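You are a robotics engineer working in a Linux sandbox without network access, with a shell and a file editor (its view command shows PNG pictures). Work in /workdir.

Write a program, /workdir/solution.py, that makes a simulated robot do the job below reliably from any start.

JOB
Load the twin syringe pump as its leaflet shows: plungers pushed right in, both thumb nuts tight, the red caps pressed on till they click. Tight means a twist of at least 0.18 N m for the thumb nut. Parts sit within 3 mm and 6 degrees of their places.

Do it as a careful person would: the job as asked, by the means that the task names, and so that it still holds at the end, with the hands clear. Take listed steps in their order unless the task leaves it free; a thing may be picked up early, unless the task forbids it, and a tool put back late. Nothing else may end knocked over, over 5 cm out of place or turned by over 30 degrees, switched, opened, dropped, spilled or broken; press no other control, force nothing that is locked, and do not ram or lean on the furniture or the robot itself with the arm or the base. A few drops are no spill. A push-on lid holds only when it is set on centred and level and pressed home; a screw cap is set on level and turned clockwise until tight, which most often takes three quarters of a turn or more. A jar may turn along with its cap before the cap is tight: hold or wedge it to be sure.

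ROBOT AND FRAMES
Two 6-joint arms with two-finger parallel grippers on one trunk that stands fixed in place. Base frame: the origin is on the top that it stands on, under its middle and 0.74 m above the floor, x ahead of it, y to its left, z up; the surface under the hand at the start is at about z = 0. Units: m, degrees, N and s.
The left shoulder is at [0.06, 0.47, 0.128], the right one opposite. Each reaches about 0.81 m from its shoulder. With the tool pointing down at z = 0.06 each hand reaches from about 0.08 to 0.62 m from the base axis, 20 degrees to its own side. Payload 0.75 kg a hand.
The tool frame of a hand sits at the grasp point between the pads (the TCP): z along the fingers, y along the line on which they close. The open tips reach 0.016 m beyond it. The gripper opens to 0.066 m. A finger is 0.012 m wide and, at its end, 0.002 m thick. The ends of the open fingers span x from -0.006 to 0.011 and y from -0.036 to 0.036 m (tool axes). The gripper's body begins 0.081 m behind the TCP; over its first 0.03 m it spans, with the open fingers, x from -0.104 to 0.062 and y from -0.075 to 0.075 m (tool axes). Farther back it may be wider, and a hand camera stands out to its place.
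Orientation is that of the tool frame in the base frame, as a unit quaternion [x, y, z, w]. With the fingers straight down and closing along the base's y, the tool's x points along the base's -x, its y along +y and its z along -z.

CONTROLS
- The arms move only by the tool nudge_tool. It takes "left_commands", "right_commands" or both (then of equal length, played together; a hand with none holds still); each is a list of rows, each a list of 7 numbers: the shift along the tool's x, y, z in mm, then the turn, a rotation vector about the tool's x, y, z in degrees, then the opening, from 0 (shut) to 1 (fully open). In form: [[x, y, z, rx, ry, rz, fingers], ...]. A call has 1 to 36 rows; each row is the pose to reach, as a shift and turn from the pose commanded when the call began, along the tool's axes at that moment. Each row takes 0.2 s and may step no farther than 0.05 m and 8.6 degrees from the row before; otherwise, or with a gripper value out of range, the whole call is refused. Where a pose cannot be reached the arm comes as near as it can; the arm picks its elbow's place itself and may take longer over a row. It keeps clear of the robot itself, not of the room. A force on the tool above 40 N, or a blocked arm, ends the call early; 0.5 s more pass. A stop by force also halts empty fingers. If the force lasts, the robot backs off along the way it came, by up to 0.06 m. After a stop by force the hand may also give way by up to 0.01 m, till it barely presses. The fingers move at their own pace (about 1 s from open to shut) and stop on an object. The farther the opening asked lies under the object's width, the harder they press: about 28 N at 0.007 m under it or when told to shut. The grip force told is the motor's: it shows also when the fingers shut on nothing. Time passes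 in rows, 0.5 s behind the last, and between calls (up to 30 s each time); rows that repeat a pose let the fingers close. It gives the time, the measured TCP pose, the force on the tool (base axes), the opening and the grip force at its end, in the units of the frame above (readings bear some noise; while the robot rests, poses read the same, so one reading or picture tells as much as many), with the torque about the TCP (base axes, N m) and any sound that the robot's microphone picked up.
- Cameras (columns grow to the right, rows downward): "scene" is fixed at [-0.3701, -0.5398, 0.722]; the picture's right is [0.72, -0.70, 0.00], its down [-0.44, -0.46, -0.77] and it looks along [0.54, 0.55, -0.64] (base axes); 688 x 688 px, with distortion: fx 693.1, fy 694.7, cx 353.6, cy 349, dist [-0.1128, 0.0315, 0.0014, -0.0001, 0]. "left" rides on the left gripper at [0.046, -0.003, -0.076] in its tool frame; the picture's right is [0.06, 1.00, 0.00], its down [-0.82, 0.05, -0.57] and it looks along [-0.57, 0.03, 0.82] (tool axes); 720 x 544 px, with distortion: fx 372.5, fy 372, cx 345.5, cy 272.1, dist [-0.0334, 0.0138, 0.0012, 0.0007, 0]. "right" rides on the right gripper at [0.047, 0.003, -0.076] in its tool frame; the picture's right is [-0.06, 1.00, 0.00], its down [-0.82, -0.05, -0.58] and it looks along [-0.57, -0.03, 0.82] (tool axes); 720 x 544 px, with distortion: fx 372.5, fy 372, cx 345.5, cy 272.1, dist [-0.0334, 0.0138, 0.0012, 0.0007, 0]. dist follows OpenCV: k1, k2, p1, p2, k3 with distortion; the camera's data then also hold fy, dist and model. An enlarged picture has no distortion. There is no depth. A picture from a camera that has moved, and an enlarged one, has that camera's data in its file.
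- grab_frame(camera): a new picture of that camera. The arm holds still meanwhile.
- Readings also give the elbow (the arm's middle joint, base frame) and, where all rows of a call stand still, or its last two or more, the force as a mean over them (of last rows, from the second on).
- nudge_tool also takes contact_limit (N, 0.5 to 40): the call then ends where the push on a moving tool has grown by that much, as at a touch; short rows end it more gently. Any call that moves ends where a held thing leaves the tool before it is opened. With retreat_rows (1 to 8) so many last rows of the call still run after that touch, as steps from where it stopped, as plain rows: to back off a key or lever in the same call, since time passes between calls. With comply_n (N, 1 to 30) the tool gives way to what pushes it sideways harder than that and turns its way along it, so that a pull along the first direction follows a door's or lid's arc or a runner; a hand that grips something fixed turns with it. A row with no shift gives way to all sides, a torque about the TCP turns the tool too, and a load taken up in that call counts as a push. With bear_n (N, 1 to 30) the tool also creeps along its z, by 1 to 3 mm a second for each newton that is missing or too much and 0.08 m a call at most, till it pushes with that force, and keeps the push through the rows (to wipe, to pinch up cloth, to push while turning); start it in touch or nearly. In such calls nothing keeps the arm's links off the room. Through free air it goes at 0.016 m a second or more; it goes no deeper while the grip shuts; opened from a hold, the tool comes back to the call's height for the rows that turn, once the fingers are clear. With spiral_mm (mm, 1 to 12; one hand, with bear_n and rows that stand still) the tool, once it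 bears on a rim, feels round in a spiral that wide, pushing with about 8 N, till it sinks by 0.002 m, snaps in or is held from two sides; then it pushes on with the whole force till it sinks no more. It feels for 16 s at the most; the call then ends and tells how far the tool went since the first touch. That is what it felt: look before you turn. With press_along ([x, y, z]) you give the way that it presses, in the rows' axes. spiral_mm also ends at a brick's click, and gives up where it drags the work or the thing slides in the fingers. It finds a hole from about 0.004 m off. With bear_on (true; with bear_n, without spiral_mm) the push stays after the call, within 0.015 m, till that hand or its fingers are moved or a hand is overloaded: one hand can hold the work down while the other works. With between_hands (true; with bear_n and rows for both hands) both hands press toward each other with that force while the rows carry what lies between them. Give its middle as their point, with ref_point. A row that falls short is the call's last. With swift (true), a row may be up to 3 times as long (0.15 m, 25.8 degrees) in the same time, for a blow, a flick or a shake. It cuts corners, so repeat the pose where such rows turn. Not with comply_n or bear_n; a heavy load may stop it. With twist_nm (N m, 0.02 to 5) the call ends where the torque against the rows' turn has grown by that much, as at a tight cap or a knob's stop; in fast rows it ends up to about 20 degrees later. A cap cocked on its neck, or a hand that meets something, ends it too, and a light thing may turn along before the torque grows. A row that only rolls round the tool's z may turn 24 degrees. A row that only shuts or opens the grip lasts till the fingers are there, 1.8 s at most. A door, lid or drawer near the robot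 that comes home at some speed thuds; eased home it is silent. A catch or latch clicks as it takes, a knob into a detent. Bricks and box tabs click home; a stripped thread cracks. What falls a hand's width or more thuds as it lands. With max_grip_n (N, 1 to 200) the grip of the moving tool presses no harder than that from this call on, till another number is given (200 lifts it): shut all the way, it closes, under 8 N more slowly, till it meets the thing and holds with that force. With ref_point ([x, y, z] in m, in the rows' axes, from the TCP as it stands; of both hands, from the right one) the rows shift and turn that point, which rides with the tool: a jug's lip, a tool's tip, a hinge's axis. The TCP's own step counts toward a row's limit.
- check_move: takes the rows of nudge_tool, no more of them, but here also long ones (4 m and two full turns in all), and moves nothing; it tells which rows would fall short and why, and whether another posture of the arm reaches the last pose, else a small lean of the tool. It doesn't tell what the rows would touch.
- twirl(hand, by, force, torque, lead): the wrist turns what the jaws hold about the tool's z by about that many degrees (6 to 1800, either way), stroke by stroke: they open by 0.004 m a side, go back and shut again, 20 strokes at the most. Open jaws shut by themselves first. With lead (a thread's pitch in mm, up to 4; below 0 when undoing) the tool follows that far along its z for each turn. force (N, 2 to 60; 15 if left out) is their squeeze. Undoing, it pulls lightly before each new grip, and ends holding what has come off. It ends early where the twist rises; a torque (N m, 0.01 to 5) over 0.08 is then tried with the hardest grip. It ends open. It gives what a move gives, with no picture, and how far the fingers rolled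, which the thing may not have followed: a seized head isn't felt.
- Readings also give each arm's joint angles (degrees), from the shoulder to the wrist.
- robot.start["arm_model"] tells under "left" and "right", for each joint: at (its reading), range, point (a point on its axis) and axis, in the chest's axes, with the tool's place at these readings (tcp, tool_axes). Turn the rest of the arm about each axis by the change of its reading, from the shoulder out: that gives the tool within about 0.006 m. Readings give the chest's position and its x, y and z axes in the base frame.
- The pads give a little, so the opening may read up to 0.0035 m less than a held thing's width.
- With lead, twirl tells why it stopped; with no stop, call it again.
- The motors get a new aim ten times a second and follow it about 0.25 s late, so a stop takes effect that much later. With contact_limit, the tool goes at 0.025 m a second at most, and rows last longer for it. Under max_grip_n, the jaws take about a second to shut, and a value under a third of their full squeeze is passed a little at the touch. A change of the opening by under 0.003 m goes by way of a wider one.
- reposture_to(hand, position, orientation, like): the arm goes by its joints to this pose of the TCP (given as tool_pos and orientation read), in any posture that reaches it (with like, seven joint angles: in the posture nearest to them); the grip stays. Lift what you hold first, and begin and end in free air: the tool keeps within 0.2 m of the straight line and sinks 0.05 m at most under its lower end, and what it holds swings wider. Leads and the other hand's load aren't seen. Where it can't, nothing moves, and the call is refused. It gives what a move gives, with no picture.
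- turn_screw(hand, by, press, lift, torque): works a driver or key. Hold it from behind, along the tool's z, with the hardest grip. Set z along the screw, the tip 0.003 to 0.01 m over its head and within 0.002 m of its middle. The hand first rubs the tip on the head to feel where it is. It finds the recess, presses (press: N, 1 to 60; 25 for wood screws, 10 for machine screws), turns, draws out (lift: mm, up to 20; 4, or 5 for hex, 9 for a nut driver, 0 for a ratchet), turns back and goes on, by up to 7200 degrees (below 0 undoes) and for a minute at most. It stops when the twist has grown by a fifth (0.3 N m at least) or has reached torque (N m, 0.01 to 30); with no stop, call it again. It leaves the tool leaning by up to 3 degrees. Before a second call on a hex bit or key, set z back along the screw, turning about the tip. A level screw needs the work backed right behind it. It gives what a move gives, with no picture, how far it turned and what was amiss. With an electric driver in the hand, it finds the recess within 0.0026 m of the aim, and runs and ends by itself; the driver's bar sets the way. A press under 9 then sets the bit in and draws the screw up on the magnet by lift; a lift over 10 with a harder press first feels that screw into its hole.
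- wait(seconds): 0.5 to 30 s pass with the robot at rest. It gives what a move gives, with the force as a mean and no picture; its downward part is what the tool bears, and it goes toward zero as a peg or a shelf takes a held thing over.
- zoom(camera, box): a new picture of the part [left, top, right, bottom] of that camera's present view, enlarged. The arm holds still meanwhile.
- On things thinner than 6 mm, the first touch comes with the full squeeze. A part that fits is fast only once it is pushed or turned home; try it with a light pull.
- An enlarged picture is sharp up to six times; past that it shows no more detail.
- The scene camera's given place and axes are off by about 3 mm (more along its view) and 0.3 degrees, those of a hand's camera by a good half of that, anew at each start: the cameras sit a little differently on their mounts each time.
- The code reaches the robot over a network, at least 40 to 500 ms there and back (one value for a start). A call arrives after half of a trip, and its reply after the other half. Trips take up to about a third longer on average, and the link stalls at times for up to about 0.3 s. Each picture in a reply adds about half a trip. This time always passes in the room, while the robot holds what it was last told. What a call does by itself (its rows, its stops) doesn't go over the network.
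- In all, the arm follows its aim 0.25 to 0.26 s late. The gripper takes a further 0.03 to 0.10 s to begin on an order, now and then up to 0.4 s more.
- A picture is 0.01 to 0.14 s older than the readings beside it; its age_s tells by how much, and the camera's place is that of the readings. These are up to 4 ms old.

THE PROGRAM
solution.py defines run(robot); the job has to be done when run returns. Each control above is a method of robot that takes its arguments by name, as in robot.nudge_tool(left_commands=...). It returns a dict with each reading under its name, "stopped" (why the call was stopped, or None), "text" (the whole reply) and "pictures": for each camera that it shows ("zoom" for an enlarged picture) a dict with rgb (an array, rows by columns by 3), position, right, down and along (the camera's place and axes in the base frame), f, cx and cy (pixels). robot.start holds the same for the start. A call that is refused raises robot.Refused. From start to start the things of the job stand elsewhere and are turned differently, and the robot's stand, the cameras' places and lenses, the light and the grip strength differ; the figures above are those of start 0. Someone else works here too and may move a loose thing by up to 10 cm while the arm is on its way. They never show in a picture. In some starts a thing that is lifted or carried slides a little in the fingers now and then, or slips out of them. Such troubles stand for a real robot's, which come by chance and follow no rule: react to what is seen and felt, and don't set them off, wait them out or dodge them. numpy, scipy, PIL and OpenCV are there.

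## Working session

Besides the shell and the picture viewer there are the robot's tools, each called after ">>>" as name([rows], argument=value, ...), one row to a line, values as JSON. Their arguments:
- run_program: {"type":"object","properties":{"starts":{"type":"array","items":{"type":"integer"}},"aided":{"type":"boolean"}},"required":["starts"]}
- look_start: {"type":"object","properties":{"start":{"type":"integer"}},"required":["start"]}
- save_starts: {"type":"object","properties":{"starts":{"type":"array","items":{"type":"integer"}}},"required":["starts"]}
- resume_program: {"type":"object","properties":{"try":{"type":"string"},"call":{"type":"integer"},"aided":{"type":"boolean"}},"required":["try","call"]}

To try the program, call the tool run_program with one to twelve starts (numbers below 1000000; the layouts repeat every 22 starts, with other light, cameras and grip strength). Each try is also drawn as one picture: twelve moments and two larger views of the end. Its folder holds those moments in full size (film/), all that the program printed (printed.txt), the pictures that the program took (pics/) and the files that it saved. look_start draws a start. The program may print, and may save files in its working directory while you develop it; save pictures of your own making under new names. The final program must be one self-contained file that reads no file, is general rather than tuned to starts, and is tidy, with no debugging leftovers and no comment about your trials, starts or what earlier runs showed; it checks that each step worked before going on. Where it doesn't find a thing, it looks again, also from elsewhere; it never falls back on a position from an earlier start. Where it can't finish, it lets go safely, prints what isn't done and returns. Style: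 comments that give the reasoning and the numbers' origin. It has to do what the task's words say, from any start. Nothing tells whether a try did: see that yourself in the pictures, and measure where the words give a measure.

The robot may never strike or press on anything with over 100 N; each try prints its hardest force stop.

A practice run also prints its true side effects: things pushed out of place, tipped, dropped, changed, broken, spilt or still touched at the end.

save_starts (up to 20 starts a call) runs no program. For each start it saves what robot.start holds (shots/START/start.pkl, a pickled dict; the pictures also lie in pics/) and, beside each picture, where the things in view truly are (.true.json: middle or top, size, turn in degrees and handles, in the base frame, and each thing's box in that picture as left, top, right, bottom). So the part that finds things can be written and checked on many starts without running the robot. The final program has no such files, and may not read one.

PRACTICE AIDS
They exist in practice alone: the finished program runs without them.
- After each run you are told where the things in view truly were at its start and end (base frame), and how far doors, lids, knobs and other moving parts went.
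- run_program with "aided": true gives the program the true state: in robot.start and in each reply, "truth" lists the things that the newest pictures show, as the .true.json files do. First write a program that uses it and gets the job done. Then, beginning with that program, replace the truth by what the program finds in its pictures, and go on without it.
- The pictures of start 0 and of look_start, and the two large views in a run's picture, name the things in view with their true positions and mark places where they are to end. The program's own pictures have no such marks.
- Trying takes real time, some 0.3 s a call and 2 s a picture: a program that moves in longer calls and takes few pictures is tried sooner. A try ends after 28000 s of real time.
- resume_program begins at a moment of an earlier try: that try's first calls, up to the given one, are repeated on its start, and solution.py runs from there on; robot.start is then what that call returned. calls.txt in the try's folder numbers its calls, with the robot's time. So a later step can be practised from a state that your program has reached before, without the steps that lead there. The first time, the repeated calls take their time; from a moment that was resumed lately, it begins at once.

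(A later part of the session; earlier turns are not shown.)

```bash
cd /workdir; cat src/45_world.py src/50_plan.py
```

```text
# ----------------------------------------------------------------------------------------------
# The world: the things of the job, and looking at them.
# ----------------------------------------------------------------------------------------------

class World:
    def __init__(self, robot):
        self.robot, self.belief = robot, Belief()
        self.left, self.right = self.arms = [Arm(robot, self.belief, name) for name in ('left', 'right')]
        self.scene = Body(self.belief, 'scene')
        self.scene.put(Picture(robot.start['pictures']['scene']).given, spread([3, 3, 5], 0.3))
        self.things = [Body(self.belief, shape.name, shape) for shape in
                       FIXTURES + (BARREL, BARREL, PLUNGER, PLUNGER, BAR, YOKE, CAP, CAP, NUT, NUT)]
        self.pump, self.board = self.landmarks = self.things[:2]
        self.mat_end = -1.0  # its y, once the pump is found
        self.decoys = []  # places at which a closer look did not bear a find out

    def known(self, *shapes):
        return [thing for thing in self.things if thing.found and (not shapes or thing.shape in shapes)]

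    def window(self, eye, points, closest):
        """The part of a camera's view that takes in these points, at most so much enlarged."""
        lens = self.robot.start['pictures'][eye.name]
        size = np.array(np.shape(lens['rgb'])[1::-1], float)
        if points is None:
            return [0, 0, *map(int, size)]
        seen = apply(inv(eye.pose()), points)
        flat = np.clip(seen[:, :2] / np.maximum(seen[:, 2:], 0.01), -1, 1)
        flat *= 1 + lens['dist'][0] * (flat ** 2).sum(1, keepdims=True)
        pixels = np.clip(flat * lens['f'] + [lens['cx'], lens['cy']], 0, size)
        low, high = pixels.min(0), pixels.max(0)
        half = size / 2 * np.clip(((high - low + 60) / size).max(), 1 / closest, 1)
        centre = np.clip((low + high) / 2, half, size - half)
        return [int(v) for v in np.r_[centre - half, centre + half]]

    def picture(self, eye, points=None, closest=2.0):
        reply = self.robot.zoom(camera=eye.name, box=self.window(eye, points, closest))
        picture = Picture(reply['pictures']['zoom'])
        if eye.parent:
            eye.parent.note_picture(picture)
            picture.hide(finger_solids(eye.parent.opening), inv(eye.local), int(picture.f / 70))
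        return picture

    def fit(self, picture, eye, things, others=()):
        """A fit of these things; the others only hide them and stand behind them."""
        view = inv(eye.pose())
        bodies = list(things) + [other for other in others if other not in things]
        poses = [view @ body.pose() for body in bodies]
        seen_from = eye.slope()
        slopes = np.array([body.slope() - adjoint(inv(pose)) @ seen_from for body, pose in zip(bodies, poses)])
        gain = self.belief.gain(np.concatenate(slopes[:len(things)]))
        return Fit(picture, [(body.shape.solids, pose) for body, pose in zip(bodies, poses)], slopes @ gain), gain

    def adopt(self, fit, gain, eye, things):
        """Takes a fit into the filter. The second round mends what linearising left over."""
        self.belief.correct(gain @ fit.z)
        left = [step_between(inv(eye.pose()) @ thing.pose(), pose) for thing, (_, pose) in zip(things, fit.placed())]
        weights = np.tile([1, 1, 1, 0.05, 0.05, 0.05], len(things))
        moves = np.concatenate(fit.moves[:len(things)]) * weights[:, None]
        slack = np.eye(len(fit.z)) * (0.1 * MM) ** 2
        self.belief.correct(gain @ np.linalg.solve(moves.T @ moves + slack, moves.T @ (np.ravel(left) * weights)))
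        self.belief.narrow(gain, fit.covariance)

    def match(self, picture, eye, things):
        """Fits these things together; gives those that show where they were expected."""
        view = inv(eye.pose())
        others = [thing for thing in self.known() if picture.takes_in(thing.shape, view @ thing.pose())]
        things = [thing for thing in others if thing in things]
        while things:
            for thing in things:
                thing.loosen(lying(thing.pose(), 0.1, 0.05, 0.03) if thing.shape in FIXTURES else spread(0.2, 0.2))
            fit, gain = self.fit(picture, eye, things, others)
            fit.solve(list(range(len(things))))
            support = np.where(fit.count > 8, fit.support, 0)[:len(things)]
            if support.min() > 0.5:
                self.adopt(fit, gain, eye, things)
                break
            things.pop(support.argmin())
        for part in (thing for thing in things if thing.shape not in FIXTURES and thing.parent is not self.pump):
            self.turn_over(picture, eye, part, others)
            self.ground(part)
        return things

    def turn_over(self, picture, eye, part, others):
        """Where a part has the same outline either way up, the edges within it tell which way it is."""
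        def merit(flip):
            bodies = [part] + [other for other in others if other is not part]
            fit = Fit(picture, [(body.shape.solids, inv(eye.pose()) @ body.pose() @ (flip if body is part else np.eye(4)))
                                for body in bodies],
                      np.array([np.sqrt(spread(1.5, 1.5)) * (body is part) for body in bodies]))
            fit.refine([0], (10, 4))
            return fit.count[0] * (fit.support[0] - 0.7 * (1 - fit.support[0]))  # edges met, less those missed
        if part.shape.flips:
            merits = [merit(np.eye(4)) + 7] + [merit(flip) for flip in part.shape.flips]
            say('   flips', part.name, np.array(merits))
            if np.argmax(merits):
                part.put(part.pose() @ part.shape.flips[np.argmax(merits) - 1], spread(1.5, 2), part.parent)

    def ground(self, part):
        """Pictures tell distance and tilt badly, but a part lies as low as what is under it allows."""
        def slope():
            return np.kron(np.eye(2), part.pose()[:3, :3]) @ adjoint(shift(-part.shape.middle)) @ part.slope()
        points = apply(part.pose(), probes(part.shape.solids, 0.004))
        if part.parent or points[:, 2].min() > 0.045:  # in a hand, or on the pump
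            return
        room, axis = Room(self, part), (part.pose()[:3, :3] @ part.shape.axis)[:2]
        x, y, _ = (points - part.middle()).T
        tilt = linprog([1, 0, 0], np.c_[-np.ones(len(x)), -y, x], points[:, 2] - room.floor()(points),
                       bounds=[(None, None), (-1, 1), (-1, 1)]).x[1:]
        tilt -= axis * (tilt @ axis)
        if np.hypot(*tilt) < np.radians(15):  # more means that an edge under it is not known well enough
            for row, turn in zip(slope()[3:], tilt):
                self.belief.observe(row, turn, np.radians(1))
        gap = room.distance(apply(part.pose(), probes(part.shape.bulk, 0.003))).min()
        say('   ground', part.name, np.degrees(tilt), '%.1f' % (gap * 1e3))
        self.belief.observe(slope()[2], -gap, 1.5 * MM)

    def look(self, eye, things, points=None, closest=2.0):
        return self.match(self.picture(eye, points, closest), eye, [*things, *self.landmarks])

    def calibrate(self, arm):
        """Finds how a hand camera sits on its mount, from the outlines of the fingers' ends."""
        reply = self.robot.zoom(camera=arm.name, box=self.window(arm.eye, None, 1))
        ends = [solid for k, solid in enumerate(finger_solids(arm.opening)) if k % 3 == 0]
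        slope = np.zeros((6, len(self.belief.covariance)))
        slope[:, arm.eye.slot] = -adjoint(arm.eye.local)
        gain = self.belief.gain(slope)
        picture = Picture(reply['pictures']['zoom'])
        rest = [solid for k, solid in enumerate(finger_solids(arm.opening)) if k % 3]
        picture.hide(rest, inv(arm.eye.local), 12)
        fit = Fit(picture, [(ends, inv(arm.eye.local))], (slope @ gain)[None])
        if fit.solve([0], good=0.6) > 0.35:
            self.belief.correct(gain @ fit.z)
            self.belief.narrow(gain, fit.covariance)
        return fit
# ----------------------------------------------------------------------------------------------
# Planning: which hand takes a part how, and by which way it gets there without touching anything.
# ----------------------------------------------------------------------------------------------

def probes(solids, spacing):
    """Points along the edges of these solids."""
    points = []
    for solid in solids:
        for a, b in solid.corners[solid.edges]:
            points.append(np.linspace(a, b, int(np.linalg.norm(b - a) / spacing) + 2))
    return np.unique(np.concatenate(points).round(4), axis=0)


# The gripper's body is a cross: the fingers' rail, the camera, a housing opposite, the wrist behind.
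GRIPPER = [box('black', -42, 42, -77, 77, -111, -75), box('black', 25, 68, -22, 22, -105, -63),
           box('black', -108, -30, -32, 32, -150, -85), turned('black', [(-200, 40), (-111, 40)], 'z', sides=6)]
GRIPPER_CORNERS = np.concatenate([solid.corners for solid in GRIPPER])
# The robot's own fixtures: the camera mast, leaning back from the origin, and an arm's foot.
MAST = [turned('black', [(0, 52), (30, 52)], 'z', sides=8),
        Solid('black', rectangle(-25, 25, -25, 25, 30), rectangle(-125, -75, -25, 25, 400))]
FOOT = [turned('black', [(0, 105), (20, 105)], 'z', sides=8), turned('black', [(20, 60), (160, 60)], 'z', sides=8)]
# The bench beyond the mat's right end belongs to another job, whose things stand up to 90 mm high.
NEIGHBOUR = [box('dark', 220, 600, -400, -15, 0, 90)]

TABLE = np.array([[-0.12, -0.62], [0.62, 0.62]])  # the corners of what the hands can reach of it


@functools.cache
def hand_model(opening):
    """The solids of a hand, and points on them that lie closest together at the fingertips."""
    fingers = finger_solids(opening)
    return fingers + GRIPPER, np.r_[probes(fingers[0::3], 0.008), probes(fingers[1::3] + fingers[2::3], 0.025),
                                    probes(GRIPPER, 0.035)]


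class Room:
    """What a hand has to keep clear of, as things stand now."""

    def __init__(self, world, without=None, hands=()):
        self.placed = [(MAST, np.eye(4))] + [(FOOT, shift(arm.shoulder * [1, 1, 0])) for arm in world.arms]
        self.placed += [(NEIGHBOUR, shift(world.mat_end * Y))]
        self.placed += [(GRIPPER + finger_solids(arm.opening), arm.pose()) for arm in hands]
        self.placed += [(thing.shape.bulk, thing.pose()) for thing in world.known() if thing is not without]
        self.corners = np.concatenate([apply(pose, s.corners) for solids, pose in self.placed for s in solids])

    def distance(self, points, beyond=0.03):
        """How far each point is from the table or a thing; far ones just get `beyond`."""
        flat = points.reshape(-1, 3)
        distance = np.minimum(flat[:, 2], beyond)
        for solids, pose in self.placed:
            local = apply(inv(pose), flat)
            corners = np.concatenate([solid.corners for solid in solids])
            near = np.flatnonzero(np.all((local > corners.min(0) - beyond) & (local < corners.max(0) + beyond), 1))
            for solid in solids if len(near) else ():
                distance[near] = np.minimum(distance[near], solid.distance(local[near]))
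        return distance.reshape(points.shape[:-1])

    def floor(self):
        """A function that tells the height of what stands at points of the table."""
        cell = 2 * MM
        heights = np.zeros((np.ptp(TABLE, axis=0)[::-1] / cell).astype(int), np.float32)
        pieces = [apply(pose, solid.corners) for solids, pose in self.placed for solid in solids]
        for corners in sorted(pieces, key=lambda corners: corners[:, 2].max()):
            outline = cv2.convexHull(((corners[:, :2] - TABLE[0]) / cell).astype(np.int32))
            cv2.fillConvexPoly(heights, outline, corners[:, 2].max())

        def height(points):
            u = np.clip((points[..., :2] - TABLE[0]) / cell, 0, np.array(heights.shape[::-1]) - 1).astype(int)
            return heights[u[..., 1], u[..., 0]]
        return height

    def clearance(self, arm, tools, opening, load=None):
        """The room to spare at each tool pose. The body needs 6 mm more than the fingertips."""
        solids, points = hand_model(round(opening, 3))
        margin = 6 * MM * np.clip(-points[:, 2] / 0.08, 0, 1)
        if load is not None:
            carried = apply(load.local, probes(load.shape.bulk, 0.012))
            points, margin = np.r_[points, carried], np.r_[margin, np.zeros(len(carried))]
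        spare = (self.distance(apply(tools, points)) - margin).min(1)
        spare = np.minimum(spare, self.distance(arm.forearms(tools), 0.07).min(1) - 0.04)
        near = np.linalg.norm(self.corners - tools[:, None, :3, 3], axis=2).min(0) < 0.17
        if near.any():
            corners = apply(np.linalg.inv(tools), self.corners[near])
            for solid in solids:
                spare = np.minimum(spare, solid.distance(corners).min(1) - 4 * MM * (solid in GRIPPER))
        return spare


def strain(arm, tools):
    """What speaks against each tool pose: a lean, a stretched or folded arm, a twisted wrist."""
    cost = np.full(tools.shape[:-2], np.inf)
    down = (tools[..., 2, 2] < -0.45) & (np.abs(tools[..., 2, 1]) < 0.66)
    if down.any():
        T = tools[down]
        q = arm.angles_for(T)
        lean = np.degrees(np.arccos(np.minimum(-T[:, 2, 2], 1)))
        terms = [lean / 30, (lean / 35) ** 2, np.degrees(np.arcsin(T[:, 2, 1])) / 8,
                 np.maximum(65 - q[:, 2], 0) / 18, np.maximum(q[:, 2] - 150, 0) / 12,
                 np.maximum(45 - q[:, 4], 0) / 20, q[:, 5] / 130]
        cost[down] = np.where(np.all((q > LOWEST + 4) & (q < HIGHEST - 4), 1), np.square(terms).sum(0), np.inf)
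    return cost


def stances(arm, room, tools, opening, approach):
    """The cost of each tool pose, counting the room on its approach. The first axis lists choices
    of which one is enough, so of very many poses only the least strained are checked."""
    cost = strain(arm, tools)
    cases = max(np.isfinite(cost).any(0).sum(), 1)
    np.put_along_axis(cost, np.argsort(cost, 0)[max(1000 // cases, 3):], np.inf, 0)
    for offset in approach:
        open_ = np.isfinite(cost)
        if open_.any():
            moved = shift(offset) @ tools[open_]
            spare = room.clearance(arm, moved, opening)
            fine = (spare > -0.5 * MM) & arm.reaches(moved)
            cost[open_] += np.where(fine, np.maximum(1 - spare / (4 * MM), 0) ** 2, np.inf)
    return cost


FROM_ABOVE = [0 * Z, 0.025 * Z, 0.055 * Z]
RELAY_COST = 3  # as bad as a lean of 38 degrees
# How much wider than a part the fingers stand: to take it, to take it in a tight place, to let it go.
WIDE, TIGHT, LOOSE = 17 * MM, 6 * MM, 10 * MM

Hold = collections.namedtuple('Hold', 'cost arm grip twin opening')


def holds(world, room, shape, pose, count, gape, approach):
    """For each hand and each of a part's first `count` grips, the best way to hold it at this pose."""
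    found = []
    for arm, width in itertools.product(world.arms, np.unique(shape.widths[:count])):
        grips = np.flatnonzero(shape.widths[:count] == width)
        costs = stances(arm, room, pose @ shape.twins[:, None] @ shape.grips[grips], width + gape, approach)
        found += [Hold(cost.min(), arm, grip, shape.twins[cost.argmin()], width + gape)
                  for grip, cost in zip(grips, costs.T) if np.isfinite(cost.min())]
    return found


def clear_spots(world, room, shape, lay, arms):
    """Poses in which a part lies free, in reach of these arms and well ahead of the mast."""
    board, slab, usual = world.board.pose(), BOARD.solids[0], lay is shape.lays[0]
    grid = np.mgrid[0.1:0.4:0.015 if len(arms) > 1 else 0.03, -0.42:0.43:0.02].reshape(2, -1).T
    grid = grid[np.all([np.hypot(*(grid - arm.shoulder[:2]).T) < 0.62 for arm in arms], 0)]
    poses = np.array([shift([*place, 0]) @ spin(Z, yaw) for place in grid
                      for yaw in range(0, 360, 360 if shape is NUT and usual else 30)])
    outline = apply(lay, probes(shape.bulk, 0.015)) * [1, 1, 0]
    poses[slab.distance(apply(inv(board) @ poses, outline + 0.005 * Z)).max(1) < -0.004, 2, 3] = slab.corners[:, 2].max()
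    if shape in (BAR, YOKE) and usual:  # long enough to lie across a pair of rails, between their notches
        poses = np.r_[poses, [board @ shift(np.array(place) * MM) @ spin(Z, yaw)
                              for place in ((-55, 90, 24.1), (50, 90, 25.1)) for yaw in (90, -90)]]
    # Taken 9 mm up, the outline is 9 mm from what bears it: nothing else may come nearer.
    return poses[room.distance(apply(poses, outline + 0.009 * Z)).min(1) > 0.008] @ lay


def most_upright(shape, lay, hold):
    """The tool poses of a hold that lean least as the part is laid in this way, and what that costs."""
    tools = shape.twins @ shape.grips[hold.grip]
    lean = np.degrees(np.arccos(np.clip(-(lay @ tools)[:, 2, 2], -1, 1)))
    lean[apply(lay @ tools, GRIPPER_CORNERS)[..., 2].min(1) < 6 * MM] = np.inf  # it would touch the table
    return hold.cost + (lean.min() / 30) ** 2, hold, tools[lean <= lean.min() + 0.5]


def relay(world, room, shape, lay, ends, best):
    """The spot at which a hold of each of `ends` is easiest, if that costs less than `best`;
    gives the cost, the spot and the hold of the first end."""
    # Each end keeps its eight best grips. Strain is quickly told, so it sets the order of the spots.
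    ends = [sorted((most_upright(shape, lay, hold) for hold in end), key=lambda choice: choice[0])[:8] for end in ends]
    result = best, None, None
    if sum(end[0][0] for end in ends) + RELAY_COST >= best:
        return result
    spots = clear_spots(world, room, shape, lay, {end[0][1].arm for end in ends})
    least = sum(np.min([hold.cost + strain(hold.arm, spots @ tools[:, None]).min(0) for _, hold, tools in end], 0)
                for end in ends) + RELAY_COST
    for tried, n in enumerate(np.argsort(least)[:150]):
        if least[n] >= result[0] - 0.03 * tried:  # the longer the search, the more a spot has to promise
            break
        costs = [[hold.cost + stances(hold.arm, room, spots[n] @ tools, shape.widths[hold.grip] + gape, FROM_ABOVE[::2]).min()
                  for _, hold, tools in end] for end, gape in zip(ends, (LOOSE, WIDE))]
        cost = sum(map(min, costs)) + RELAY_COST
        if cost < result[0]:
            result = cost, spots[n], ends[0][np.argmin(costs[0])][1]
    return result


def stages(world, shape, pose, gives):
    """The ways in which a part at this pose can usefully be laid down: for each the lay, the holds
    that can go on from there (none where it tips over by itself), and a cost for the moves to come."""
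    def rank(pose):
        return next((k for k, lay in enumerate(shape.lays) if shape.alike(pose, lay)), len(shape.lays))
    yield shape.lays[0], [gives], 0
    anyhow = [Hold(0, arm, grip, None, None) for arm in world.arms for grip in range(len(shape.grips))]
    # Left the way up that it is, it can at least be put where there is room to turn it.
    for lay, further in [(lay, 12) for lay in shape.lays[1:rank(pose)]] + [
            (rest, 100) for rest in shape.rests[1:] if shape.alike(pose, rest)]:
        onward = [[hold._replace(cost=min(most_upright(shape, better, hold)[0] for better in shape.lays[:rank(lay)]))
                   for hold in anyhow]] if any(shape.alike(lay, rest) for rest in shape.rests) else []
        yield lay, onward, further


def plan(world, part, seat, approach, movable):
    """The next move of a part toward its seat: a hold and None to bring it there, or a hold and a
    spot to lay it down where a hand can take it as the seat needs. None and None if no hand fits."""
    shape, room = part.shape, Room(world, part)
    gives = holds(world, room, shape, seat, shape.seating, LOOSE, approach)
    if not gives:
        raise Trouble(f'no hand can get at the place of the {part.name}')
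    best = np.inf, None, None
    for count, gape, extra in ((shape.seating, WIDE, 0), (len(shape.grips), TIGHT, 4)):
        if best[0] < extra + RELAY_COST:
            break
        takes = [take._replace(cost=take.cost + extra) for take in holds(world, room, shape, part.pose(), count, gape, FROM_ABOVE)]
        choices = [(take.cost + give.cost, None, take) for take in takes for give in gives if take[1:3] == give[1:3]]
        best = min([best] + choices, key=lambda choice: choice[0])
        for lay, onward, further in stages(world, shape, part.pose(), gives) if takes and movable else ():
            cost, spot, take = relay(world, room, shape, lay, [takes] + onward, best[0] - further)
            if take:
                best = cost + further, spot, take
            if not extra:
                break
    if best[2]: say('plan', part.name, 'cost %.1f' % best[0], best[2].arm.name, 'grip', best[2].grip, 'gape %.0f' % ((best[2].opening - shape.widths[best[2].grip]) * 1e3), best[1] is not None and np.r_[best[1][:3, 3] * 1e3, best[1][2, :3]])
    return best[2], best[1]


def set_aside(world, arm, wanted):
    """A tool pose at which a hand can lay its part down: as wanted, or else near there.

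    A part that has pivoted far in the fingers goes down aslant, and drops level when let go.
    """
    part, shape, room = arm.load, arm.load.shape, Room(world, arm.load)
    places = itertools.chain([wanted[None]], (clear_spots(world, room, shape, lay, [arm]) for lay in shape.lays))
    for spots in places:
        spots, choices = (spots[:, None] @ shape.twins).reshape(-1, 4, 4), []
        for slant in (0, 15, -15, 30, -30, 50, -50) if len(spots) else ():
            tools = spots @ inv(part.local) @ spin(Y, slant)
            lowest = [apply(poses, shape.corners)[..., 2].min(1) for poses in (spots, tools @ part.local)]
            tools[:, 2, 3] += lowest[0] - lowest[1]
            cost = stances(arm, room, tools, arm.width + LOOSE, FROM_ABOVE) + (slant / 12) ** 2
            cost += np.linalg.norm(spots[:, :3, 3] - wanted[:3, 3], axis=1) / 0.2
            choices.append((cost.min(), tools[cost.argmin()]))
            cost, tool = min(choices, key=lambda choice: choice[0])
            if cost < 3:
                break
        if choices and np.isfinite(cost):
            return tool
    raise Trouble(f'there is nowhere to lay the {part.name} down')


def tool_pose(point, facing, lean=0):
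    """Fingers down, the camera looking toward the heading `facing`, the fingers leaning that way."""
    return shift(point) @ spin(Z, facing) @ spin(Y, 180 - lean)


def lookout(world, point, distance):
    """The arm and tool pose from which a hand's camera best sees a point, well above its fingers."""
    room, choices = Room(world), []
    for arm in (arm for arm in world.arms if arm.load is None):
        sighted = apply(arm.eye.local, distance * unit([0, -0.36, 1]))
        tools = np.array([tool_pose(point, facing, lean) @ shift(-sighted)
                          for facing in range(0, 360, 20) for lean in (-25, -10, 5, 20)])
        cost = strain(arm, tools) + np.where(room.clearance(arm, tools, FULL_OPENING) > 0.02, 0, np.inf)
        cost += np.abs(arm.angles_for(tools) - arm.angles).max(1) / 60
        choices.append((cost.min(), arm, tools[cost.argmin()]))
    cost, arm, tool = min(choices, key=lambda choice: choice[0])
    return (arm, tool) if np.isfinite(cost) else None


def raised(arm, angles, height):
    """A posture this much higher, drawn in toward the shoulder where the arm is too short."""
    pose = shift(height * Z) @ arm.pose(angles)
    wrist = pose[:3, 3] - HAND * pose[:3, 2] - arm.shoulder
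    out = np.hypot(*wrist[:2])
    pose[:2, 3] -= wrist[:2] / out * max(out - np.sqrt(max(0.57 ** 2 - wrist[2] ** 2, 0.01)), 0)
    return arm.angles_for(pose) if height else angles


def sweep(arm, stops):
    """Readings a row apart through these postures: at most 28 mm and 6.5 degrees, eased at the ends."""
    fine = np.concatenate([np.linspace(a, b, 24)[1:] for a, b in zip(stops, stops[1:])])
    fine = np.r_[stops[:1], fine]
    poses = [arm.forward(q) for q in fine]
    run = np.cumsum([0] + [max(d / 0.028, a / 6.5) + 1e-6 for d, a in map(apart, poses, poses[1:])])
    rows = int(run[-1]) + 4
    speed = np.minimum(np.minimum(np.arange(1, rows + 1), np.arange(rows, 0, -1)) / 3, 1)
    marks = np.cumsum(speed) / speed.sum() * run[-1]
    return np.transpose([np.interp(marks, run, joint) for joint in fine.T])


def route(world, arm, pose):
    """A free way to a tool pose: straight in the joints, over what lies between, or round the mast."""
    room = Room(world, arm.load, [other for other in world.arms if other is not arm])
    goal = arm.angles_for(pose)
    ends = room.clearance(arm, np.array([arm.pose(), pose]), arm.opening, arm.load)
    best, heights = None, (0, .04, .09, .15, .22)
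    for first, second, detour in sorted(itertools.product(heights, heights, (0, .1)), key=sum):
        stops = [arm.angles, raised(arm, arm.angles, first), raised(arm, goal, second), goal]
        if detour:
            halfway = arm.pose((stops[1] + stops[2]) / 2)
            halfway[0, 3] = 0.2  # between the mast and the leaflet
            stops.insert(2, arm.angles_for(halfway))
        path = sweep(arm, stops)
        tools = np.array([arm.pose(q) for q in path])
        # Under way the arm trails and sags by a centimetre or two; near the ends less will do.
        gone = np.linalg.norm(tools[:, None, :3, 3] - [arm.pose()[:3, 3], pose[:3, 3]], axis=2)
        wanted = np.minimum((ends - 3 * MM + 0.25 * gone).min(1), 0.02)
        lacking = (wanted - room.clearance(arm, tools, arm.opening, arm.load)).max()
        if best is None or lacking < best[0]:
            best = lacking, path
        if lacking < 0:
            break
    if best[0] > 0.012:
        raise Trouble(f'there is no free way for the {arm.name} arm')
    return best[1]
```

```bash
cd /workdir; cat src/55_find.py src/20_models.py
```

```text
# ----------------------------------------------------------------------------------------------
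# Finding: every way in which a thing could lie is scored by colour; edges then confirm the best.
# ----------------------------------------------------------------------------------------------

# The paints that colour alone tells apart, common ones first; the first three are grounds.
TELLING = ('mat', 'board', 'white', 'dark', 'blue', 'red', 'orange', 'green')
LABELS = np.array([TELLING.index(name) if name in TELLING else -1
                   for name in ({'bright': 'white', 'seal': 'white', 'knurled': 'dark'}.get(paint, paint) for paint in PAINTS)])


def tint(rgb):
    """Brightness and two colour ratios, as logarithms; the 0.04 keeps the grain of dark parts down."""
    red, green, blue = np.moveaxis(np.log(np.asarray(rgb, np.float32) + 0.04), -1, 0)
    return np.stack([(red + green + blue) / 3, red - green, blue - green], -1)


def paint_labels(picture):
    """The likeliest telling paint of each pixel, the mat being the measure of the light."""
    seen, paints = tint(cv2.blur(picture.rgb, (3, 3)) / 255), tint([PAINTS[name] for name in TELLING])
    mat = (np.abs(seen - paints[0]) < [0.7, 0.11, 0.11]).all(2) & (picture.hidden == 0)
    if mat.mean() > 0.02:
        seen += paints[0] - np.median(seen[mat], 0)
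    # Vivid paints vary more in their ratios than grey ones.
    vivid = 0.07 + 0.2 * np.hypot(*paints[:, 1:].T)
    misfits = [(((seen - paint) / np.float32([0.4, v, v])) ** 2).sum(2) + 3 * np.log(v) for paint, v in zip(paints, vivid)]
    labels = np.argmin(misfits, 0)
    # Greys go by brightness alone: against the mat the board is at +0.2, and dark things at -0.25 or less.
    greys = np.array([3, 1, 2])[np.digitize(seen[..., 0] - paints[0, 0], [-0.08, 0.4])]
    return np.where(picture.hidden > 0, -1, np.where(np.isin(labels, [1, 2, 3]), greys, labels))


def swatch(shape, rest):
    """Sample points of a lying shape: within each telling paint, and on a ring just outside it."""
    rng = np.random.default_rng(0)
    cell = np.abs(apply(rest, shape.corners)[:, :2]).max() / 50
    above = Picture(dict(rgb=np.zeros((160, 160, 3)), f=5 / cell, cx=80, cy=80, position=5 * Z,
                         right=X, down=-Y, along=-Z))
    pixels = np.indices((160, 160))[::-1].reshape(2, -1).T
    depth, paint, _ = cast(above, [(shape.solids, inv(above.given) @ rest)], pixels)
    top = np.maximum(5 - depth, 0).reshape(160, 160)
    points = np.c_[(pixels - 80) * [cell, -cell], np.maximum(top.ravel() - 3 * MM, 0)]
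    label = np.where(np.isfinite(depth), LABELS[paint], -1)
    inside = {k: rng.choice(points[label == k], 32) for k in np.unique(label[label >= 0])}
    margin = min(int(3 * MM / cell) + 3, 20)
    near, far = (cv2.dilate(top, cv2.getStructuringElement(cv2.MORPH_ELLIPSE, (2 * m + 1,) * 2)).ravel()
                 for m in (margin, margin + 2))
    return inside, rng.choice(np.c_[points[:, :2], far][(far > 0) & (near == 0)], 32)


def lay(places, points):
    """Points of a lying shape at each of many places (x, y, z, yaw in rad)."""
    x, y, z, yaw = places.T[..., None].astype(np.float32)
    u, v, w = points.T.astype(np.float32)
    return np.stack([x + np.cos(yaw) * u - np.sin(yaw) * v, y + np.sin(yaw) * u + np.cos(yaw) * v, z + w], -1)


class Finder:
    """Looks for things in one picture."""

    def __init__(self, world, picture, eye):
        self.world, self.picture, self.eye = world, picture, eye
        self.labels = paint_labels(picture)

    def evidence(self, label):
        """Where the picture shows a paint that no known thing accounts for."""
        shown = self.labels == label
        for thing in self.world.known():
            same = [solid for solid in thing.shape.solids
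                    if LABELS[PAINT_INDEX[solid.paint]] == label or thing.shape is LEAFLET]
            shown &= self.picture.silhouette(same, inv(self.eye.pose()) @ thing.pose()) == 0
        return shown

    def sampler(self, mask, blur):
        """A function that reads the mask, blurred by so many metres of the table, at points."""
        view, scale = inv(self.eye.pose()).astype(np.float32), self.picture.f / (1.2 * self.eye.pose()[2, 3])
        width = int(3 * blur * scale) | 3
        image = np.pad(cv2.blur(mask.astype(np.float32), (width, width)), 1)

        def read(points):
            u = np.clip(self.picture.project(apply(view, points)) + 1.5, 0, self.picture.size + 1).astype(int)
            return image[u[..., 1], u[..., 0]]
        return read

    def guesses(self, shape, rest, floor):
        """The best few (score, pose) of a shape that rests in this way on whatever is under it."""
        rng = np.random.default_rng(0)
        inside, ring = swatch(shape, rest)
        size = np.ptp(apply(rest, shape.corners)[:, :2], axis=0)
        step = np.clip(size.min() / 4, 0.004, 0.016)
        turn = min(2 * step / size.max(), 0.5)
        masks = [self.evidence(k) for k in inside] + [np.isin(self.labels, [k for k in range(3) if k not in inside])]
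        feet = np.concatenate(list(inside.values()))

        def score(places, blur, every=1):
            *paints, ground = [self.sampler(mask, blur) for mask in masks]
            places[:, 2] = 0 if shape in FIXTURES else floor(lay(places, feet[::2 * every])).max(1)
            shares = [read(lay(places, points[::every])).mean(1) for read, points in zip(paints, inside.values())]
            # Seen aslant, the thing itself may hide a point of the ring or its foot, but not both.
            around = np.maximum(*[ground(lay(places, ring[::every] * [1, 1, up])) for up in (0, 1)]).mean(1)
            # One picture leaves the height open, and lying high on something is the less likely.
            return np.prod(shares, 0) ** (1 / len(shares)) * (0.3 + 0.7 * around) * np.maximum(1 - 4 * places[:, 2], 0)

        # A first sieve: the centre of the shape's rarest paint has to fall near pixels of that paint.
        centre = inside[max(inside)].mean(0)
        grid = np.mgrid[tuple(slice(*ends, step) for ends in TABLE.T)].reshape(2, -1).T
        grid = grid[grid[:, 1] > self.world.mat_end]
        grid = np.c_[grid, centre[2] + floor(grid) * (shape not in FIXTURES)]
        eye = self.eye.pose()[:3, 3]
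        grid = grid[np.linalg.norm(grid - eye, axis=1) < 2 * eye[2]]  # farther off, the view is too flat
        promise = self.sampler(masks[-2], max(inside[max(inside)].std(0).max(), step))(grid)
        promise *= 0.1 + self.sampler(masks[-1], size.max() / 1.5)(grid)
        grid = grid[np.argsort(-promise)[:min((promise > 0.002).sum(), 1500)]]
        if not len(grid):
            return []
        yaws = np.arange(0, 2 * np.pi, turn)
        places = np.c_[np.repeat(grid, len(yaws), 0), np.tile(yaws, len(grid))]
        places[:, :2] = lay(places, -centre[None])[:, 0, :2]
        places = places[np.argsort(-score(places, step / 2.5, 4))[:2000]]
        for share, count in ((0.4, 24), (0.2, 10), (0.1, 6), (0, 6)):
            scores, kept = score(places, max(share * step, 1.5 * MM)), []
            order = np.argsort(-scores)
            while len(order) and len(kept) < count:
                kept.append(order[0])
                away = places[order] - places[order[0]]
                order = order[np.hypot(*away[:, :2].T) + np.abs(np.sin(away[:, 3] / 2)) * size.max()
                              > max(3 * step, size.max() / 4)]
            if share:
                places = np.repeat(places[kept], 80, 0)
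                places += share * rng.standard_normal(places.shape) * [step, step, 0, turn]
        return [(scores[k], shift(places[k, :3]) @ spin(Z, np.degrees(places[k, 3])) @ rest) for k in kept]

    def find(self, thing, hints=()):
        """Gives a lost thing the pose that this picture bears out best, if any does.

        `hints` are poses that compete with those which the colours suggest.
        """
        shape, floor = thing.shape, Room(self.world).floor()
        # Things mostly lie the usual way up: another rest has to show clearly better.
        guesses = sorted([(score - 0.1 * (k > 0), pose) for k, rest in enumerate(shape.rests)
                          for score, pose in self.guesses(shape, rest, floor)
                          if all(np.linalg.norm(apply(pose, shape.middle) - decoy) > 0.015 for decoy in self.world.decoys)],
                         key=lambda guess: -guess[0])
        # The pump and the board stand level, the leaflet as nearly as it is known; parts may lie on an edge.
        sink, rock = {PUMP: (.2, .05), BOARD: (.2, .05), LEAFLET: (1.5, .5)}.get(shape, (6, 5))
        doubt = spread([60, 60, sink], [rock, rock, 15])
        best, likeliest = None, guesses[0][0] if guesses else 0
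        guesses = [guess for guess in guesses[:6] if guess[0] > max(0.2, 0.6 * likeliest)]
        for colour, pose in guesses + [(likeliest, hint) for hint in hints]:
            own = adjoint(frame(pose[:3, :3].T, shape.middle))
            thing.put(pose, own @ doubt @ own.T)
            fit, gain = self.world.fit(self.picture, self.eye, [thing], self.world.known())
            merit = fit.refine([0]) + 0.5 * colour
            say('   guess', thing.name, 'colour %.2f support %.2f/%d' % (colour, fit.support[0], fit.count[0]), thing.middle() * 1e3, '%.0f' % heading(pose[:3, 0]))
            if fit.support[0] > 0.55 and fit.count[0] > 8 and (best is None or merit > best[0]):
                best = merit, pose, own @ doubt @ own.T, fit, gain
        thing.lose()
        if best:
            thing.put(*best[1:3])
            self.world.adopt(*best[3:], self.eye, [thing])
            if shape not in FIXTURES:
                self.world.ground(thing)
        return thing.found
# ----------------------------------------------------------------------------------------------
# Models, in mm, measured on the things themselves with the hand cameras.
# ----------------------------------------------------------------------------------------------

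# Colours (red, green, blue) in even light. Steel mirrors its surroundings and has none of its own.
PAINTS = {
    'mat': (.36, .46, .42), 'board': (.5, .51, .52), 'dark': (.2, .2, .2), 'knurled': (.27, .27, .27),
    'black': (.04, .04, .04), 'white': (.8, .79, .73), 'bright': (.72, .72, .72), 'seal': (.97, .97, .95), 'glass': (.54, .56, .55),
    'blue': (.17, .24, .42), 'red': (.76, .28, .25), 'orange': (.92, .57, .31),
    'green': (.28, .55, .4), 'steel': None, 'hole': None}


class Shape:
    """A kind of thing: `solids` as the cameras see it, `bulk` as the hands must go round it.

    `rests` are the turns with which it can lie; they become poses on the plane z = 0.
    """

    def __init__(self, name, solids, bulk, rests=(np.eye(4),)):
        self.name, self.solids, self.bulk = name, solids, bulk
        self.corners = np.concatenate([solid.corners for solid in bulk])
        self.middle = (self.corners.min(0) + self.corners.max(0)) / 2
        self.rests = [self.lying(turn) for turn in rests]

    def lying(self, turn):
        return shift(-np.r_[apply(turn, self.middle)[:2], apply(turn, self.corners)[:, 2].min()]) @ turn


def notched(x0, x1, y0, y1, bottom, vertex, top, notches):
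    """A dark rail with right-angled V notches."""
    wide = top - vertex
    feet = zip((x0, *notches), (*notches, x1))
    crests = zip((x0, *np.add(notches, wide)), (*np.subtract(notches, wide), x1))
    return [box('dark', x0, x1, y0, y1, bottom, vertex)] + [
        Solid('dark', rectangle(*foot, y0, y1, vertex), rectangle(*crest, y0, y1, top)) for foot, crest in zip(feet, crests)]


def pump_shape():
    """Origin in the middle of the case's bottom, on 7 mm feet; y points the way the nozzles do."""
    def rounded(inset, z):
        turns = np.radians([quarter + a for quarter in (0, 90, 180, 270) for a in (0, 30, 60, 90)])
        centres = np.repeat([[1, 1], [-1, 1], [-1, -1], [1, -1]], 4, 0) * [57.5, 120]
        return np.c_[centres + (5 - inset) * np.c_[np.cos(turns), np.sin(turns)], np.full(16, z)]
    top = 45.4
    case = Solid('white', rounded(0, 0), *[rounded(4.9 * (1 - np.cos(a)), top - 4.9 * (1 - np.sin(a)))
                                           for a in np.radians([0, 30, 60, 90])])
    saddles = [piece for y in ((0, 22), (64.1, 74)) for piece in notched(-54, 54, *y, top, 61.6, 73.1, (-34, 34))]
    plate = Solid('steel', rectangle(-54, 54, -10.1, -6.1, top), rectangle(-54, 54, -10.1, -6.1, 64.5),
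                  rectangle(-54, 54, -10.1, -7.5, 66.3))
    carriage = [box('dark', -53.8, 53.8, -81.9, -51.4, top, 58.7),
                box('dark', -45.8, 45.8, -108, -100.4, top, 58.6)]
    posts, studs = [], []
    for y, a, b, (foot, shoulder, head) in ((12, 10, 4, (73.1, 90.5, 92.3)),
                                            (-66.2, 4, 9, (58.7, 76.5, 79))):
        posts.append(Solid('steel', *[rectangle(-a + c, a - c, y - b + c, y + b - c, z)
                                      for c, z in ((0, foot), (0, shoulder), (1.5, head))]))
        studs.append(turned('steel', [(head, 2.9), (104.5, 2.9), (105.5, 2)], 'z', (0, y), 16))
    rods = [turned('steel', [(-100.4, r), (-10.1, r)], 'y', (x, 51.8), 16)
            for x, r in ((-39, 2), (0, 4), (39, 2))]
    bulk = [box('white', -62.5, 62.5, -125, 125, -7, top), box('steel', -41, 41, -100, -11, top, 54),
            box('steel', -3, 3, 9, 15, 90, 108), box('steel', -3, 3, -69, -63, 79, 108), plate]
    return Shape('pump', [case, plate] + saddles + carriage + posts + studs + rods,
                 bulk + saddles + carriage + posts)


def board_shape():
    """The board on which barrels, plungers and caps are laid out, with its rails."""
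    solids = [box('board', -109.6, 109.6, -159.7, 159.7, 0, 9.7)] + notched(-95, -20, -28, -12, 9.7, 19.9, 23.3, (-80, -35))
    for y in ((54, 62), (118, 126)):
        solids += notched(-100, -10, *y, 9.7, 15.6, 24.1, (-80, -30)) + notched(5, 95, *y, 9.7, 19.2, 25.1, (25, 75))
    return Shape('board', solids, solids)


def leaflet_shape():
    """An A3 sheet that leans back by 30 degrees over its foot; its drawings' green and orange mark it."""
    def slab(paint, y0, y1, low, high, front):
        return Solid(paint, *[rectangle(v / 2 + front, v / 2 + front + 1, y0, y1, v * .866) for v in (low, high)])
    return Shape('leaflet', [slab('white', -210, 210, 0, 298, 0), slab('green', -143, -119, 13, 70, -.3),
                             slab('green', 65, 93, 45, 76, -.3), slab('orange', -99, -86, 12, 71, -.3)],
                 [Solid('white', rectangle(-12, 200, -222, 222, 0), rectangle(140, 160, -222, 222, 270))])


def pinch(point, depth, yaws, leans):
    """Tool poses that pinch at this point, the fingertips going `depth` past it.

    The pads' middle is 2 mm along the tool's x and their ends are 16 mm along its z. A lean turns
    the tool about the line on which it closes, which the pads allow on flat and round sides alike.
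    """
    return np.array([shift(np.array(point) * MM) @ spin(Z, yaw) @ spin(Y, 180 - lean)
                     @ shift(np.array([-2, 0, depth - 16 - 5 * abs(np.sin(np.radians(lean)))]) * MM)
                     for yaw in yaws for lean in leans])


class Part(Shape):
    """A loose part. `twins` are the turns that leave it the same, `flips` leave only its outline so.

    `grips` lists (width, tool poses): the first of them can bring it to its seat, the others serve
    when it has fallen badly. It is laid down in its first rest or, where the hand cannot turn it
    that far, in one of `halfway`: from these it tips the right way, or is taken once more.
    """

    def __init__(self, name, solids, bulk, rests, twins, grips, halfway=(), flips=()):
        super().__init__(name, solids, bulk, rests)
        self.flips = [shift(self.middle) @ spin(axis, 180) @ shift(-self.middle) for axis in flips]
        self.twins, self.lays = np.array(twins), self.rests[:1] + [self.lying(turn) for turn in halfway]
        self.axis = unit(step_between(*twins[:2])[3:]) if len(twins) > 4 else np.zeros(3)  # of a round part
        self.grips = np.concatenate([poses for _, poses in grips])
        self.widths = np.concatenate([np.full(len(poses), width * MM) for width, poses in grips])
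        self.seating = len(grips[0][1])

    def alike(self, one, other):
        """Whether two poses have the same side up."""
        return angle((one @ self.twins)[:, 2, :3], other[2, :3]).min() < 20


def round_part(name, pieces, hole, tilts, grips, halfway=()):
    """A part turned about y, its origin in the end that faces the pump's carriage."""
    solids = [turned(paint, profile) for paint, profile in pieces]
    solids += [turned('hole', [(-.02, hole), (0, hole)])] if hole else []
    bulk = [turned(paint, [profile[0], profile[-1]], sides=8) for paint, profile in pieces]
    return Part(name, solids, bulk, [spin(X, tilt) for tilt in tilts], [spin(Y, a) for a in range(0, 360, 10)],
                grips, halfway)


def flipped(axis, height):
    return shift(Z * height / 2 * MM) @ spin(axis, 180) @ shift(-Z * height / 2 * MM)


LEANS, ALL_ROUND, ACROSS, ALONG = range(-50, 51, 10), range(-180, 180, 15), (90, -90), (0, 180)
PUMP, BOARD, LEAFLET = FIXTURES = pump_shape(), board_shape(), leaflet_shape()
BARREL = round_part(  # held between the two saddles
    'barrel', [('blue', [(0, 14.8), (3.9, 14.8)]), ('glass', [(3.9, 9.5), (81.1, 9.5)]),
               ('blue', [(81.1, 9.4), (85.1, 9.4)]), ('blue', [(85.1, 4.9), (91.4, 4.9)]),
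               ('steel', [(91.4, 2), (98.5, 2)])],
    9.4, (-3.8,), [(19, pinch((0, y, 0), depth, ACROSS, LEANS)) for y, depth in ((48, 9), (20, 5), (48, 3), (74, 4))])
PLUNGER = round_part(  # held on the 40 mm that stay out, its tip in the camera's view
    'plunger', [('blue', [(0, 10.8), (4.8, 10.8)]), ('bright', [(4.8, 6.8), (113.4, 6.8)]),
                ('seal', [(113.4, 7.1), (123.8, 7.1), (125, 6)])],
    0, (-1.8,), [(13.5, pinch((0, 20, 0), 9, (90,), LEANS[4:]))]
    + [(13.5, pinch((0, y, 0), 4, ACROSS, LEANS)) for y in (20, 48, 76, 104)])
CAP = round_part(  # its rail is 6 mm under its axis
    'cap', [('red', [(0, 6), (.5, 6.52), (21.5, 6.52), (22, 6)])],
    4.3, (0, 90, -90), [(13, pinch((0, 13, 0), 3.5, ACROSS, LEANS)), (22, pinch((0, 11, 0), 2.5, ALONG, (0,)))]
    + [(13, pinch((0, y, 0), 2.5, ACROSS, ALL_ROUND[6:19])) for y in (6, 16)],
    [spin(X, 40), spin(X, -40)])  # it falls flat from up to 60 degrees
BAR = Part(
    'clamp bar', [box('orange', -47.9, 47.9, -7.9, 7.9, 0, 8.2), box('hole', -10.6, 10.6, -4.7, 4.7, -.02, 8.22)],
    [box('orange', x, x + 24, -8, 8, 0, 8.2) for x in range(-48, 48, 24)],
    [np.eye(4), spin(X, 90)], [np.eye(4), spin(Z, 180), flipped(X, 8.2), flipped(Y, 8.2)],
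    [(16, pinch((x, 0, 4), 2.5, ALONG, LEANS)) for x in (0, 22, 41)]
    + [(8.2, spin(X, 90) @ pinch((x, 4.1, 0), 1, ALONG, LEANS)) for x in (18, 41)],
    [spin(X, 50), spin(X, -50)])  # it falls flat from up to 63 degrees
YOKE = Part(
    'yoke', [box('green', -52, 52, -13.9, 14.8, 0, 34.6), box('green', -52, 52, 14.8, 29.9, 29.1, 34.6),
             box('black', -4.7, 4.7, -9.7, 9.7, -.02, 34.62)]
    + [box('green', *x, 24.6, 29.9, 0, 29.1) for x in ((-52, -43.4), (-24.7, 24.7), (43.4, 52))],
    [box('green', x, x + 26, -14, 30, 0, 34.6) for x in range(-52, 52, 26)],
    [np.eye(4), spin(X, 180), spin(X, 90), spin(X, -90), spin(Y, 90), spin(Y, -90)], [np.eye(4)],
    [(44, pinch((0, 8, 19), 4, ALONG, LEANS))] + [(44, pinch((x, 8, 17), 4, ALONG, ALL_ROUND)) for x in (-45, -18, 18, 45)]
    + [(34.6, spin(X, 90) @ pinch((x, 17.3, -4), 4, ALONG, ALL_ROUND)) for x in (-45, -18, 18, 45)],
    [spin(Y, 90), spin(Y, -90)], (X, Y, Z))  # standing on an end, it can be taken across either pair of sides
NUT = Part(  # held on the wrist's axis
    'thumb nut', [turned('knurled', [(4, 12.7), (14, 12.7)], 'z'), turned('dark', [(0, 7), (4, 7)], 'z'),
                  turned('black', [(-.02, 3.3), (14.02, 3.3)], 'z', sides=16)],
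    [turned('dark', [(0, 13), (14, 13)], 'z', sides=8)],
    [np.eye(4), spin(X, 90), spin(X, 180)], [spin(Z, a) for a in range(0, 360, 15)],
    [(26, pinch((0, 0, 7), 4, (0,), (0,)) @ shift(2 * MM * X)), (26, pinch((0, 0, 9), 3, (0,), ALL_ROUND))],
    [spin(X, 45), spin(X, 100)])  # it falls flat from up to 70 degrees


def finger_solids(opening):
    """The two fingers in the tool's frame; the first of each three is its pointed end."""
    h = opening / MM / 2 - 0.15
    sections = [rectangle(-2, 8, h, h + 1.6, 16), rectangle(-15.7, 15.8, h + 3.8, h + 17.2, -22),
                rectangle(-30, 22, h + 7.8, h + 34, -62), rectangle(-10, 22, h + 10, h + 40, -38),
                rectangle(-30, 25, h + 8, h + 40, -64)]
    return [Solid('black', sections[a] * [1, side, 1], sections[b] * [1, side, 1])
            for side in (1, -1) for a, b in ((0, 1), (1, 2), (3, 4))]
```

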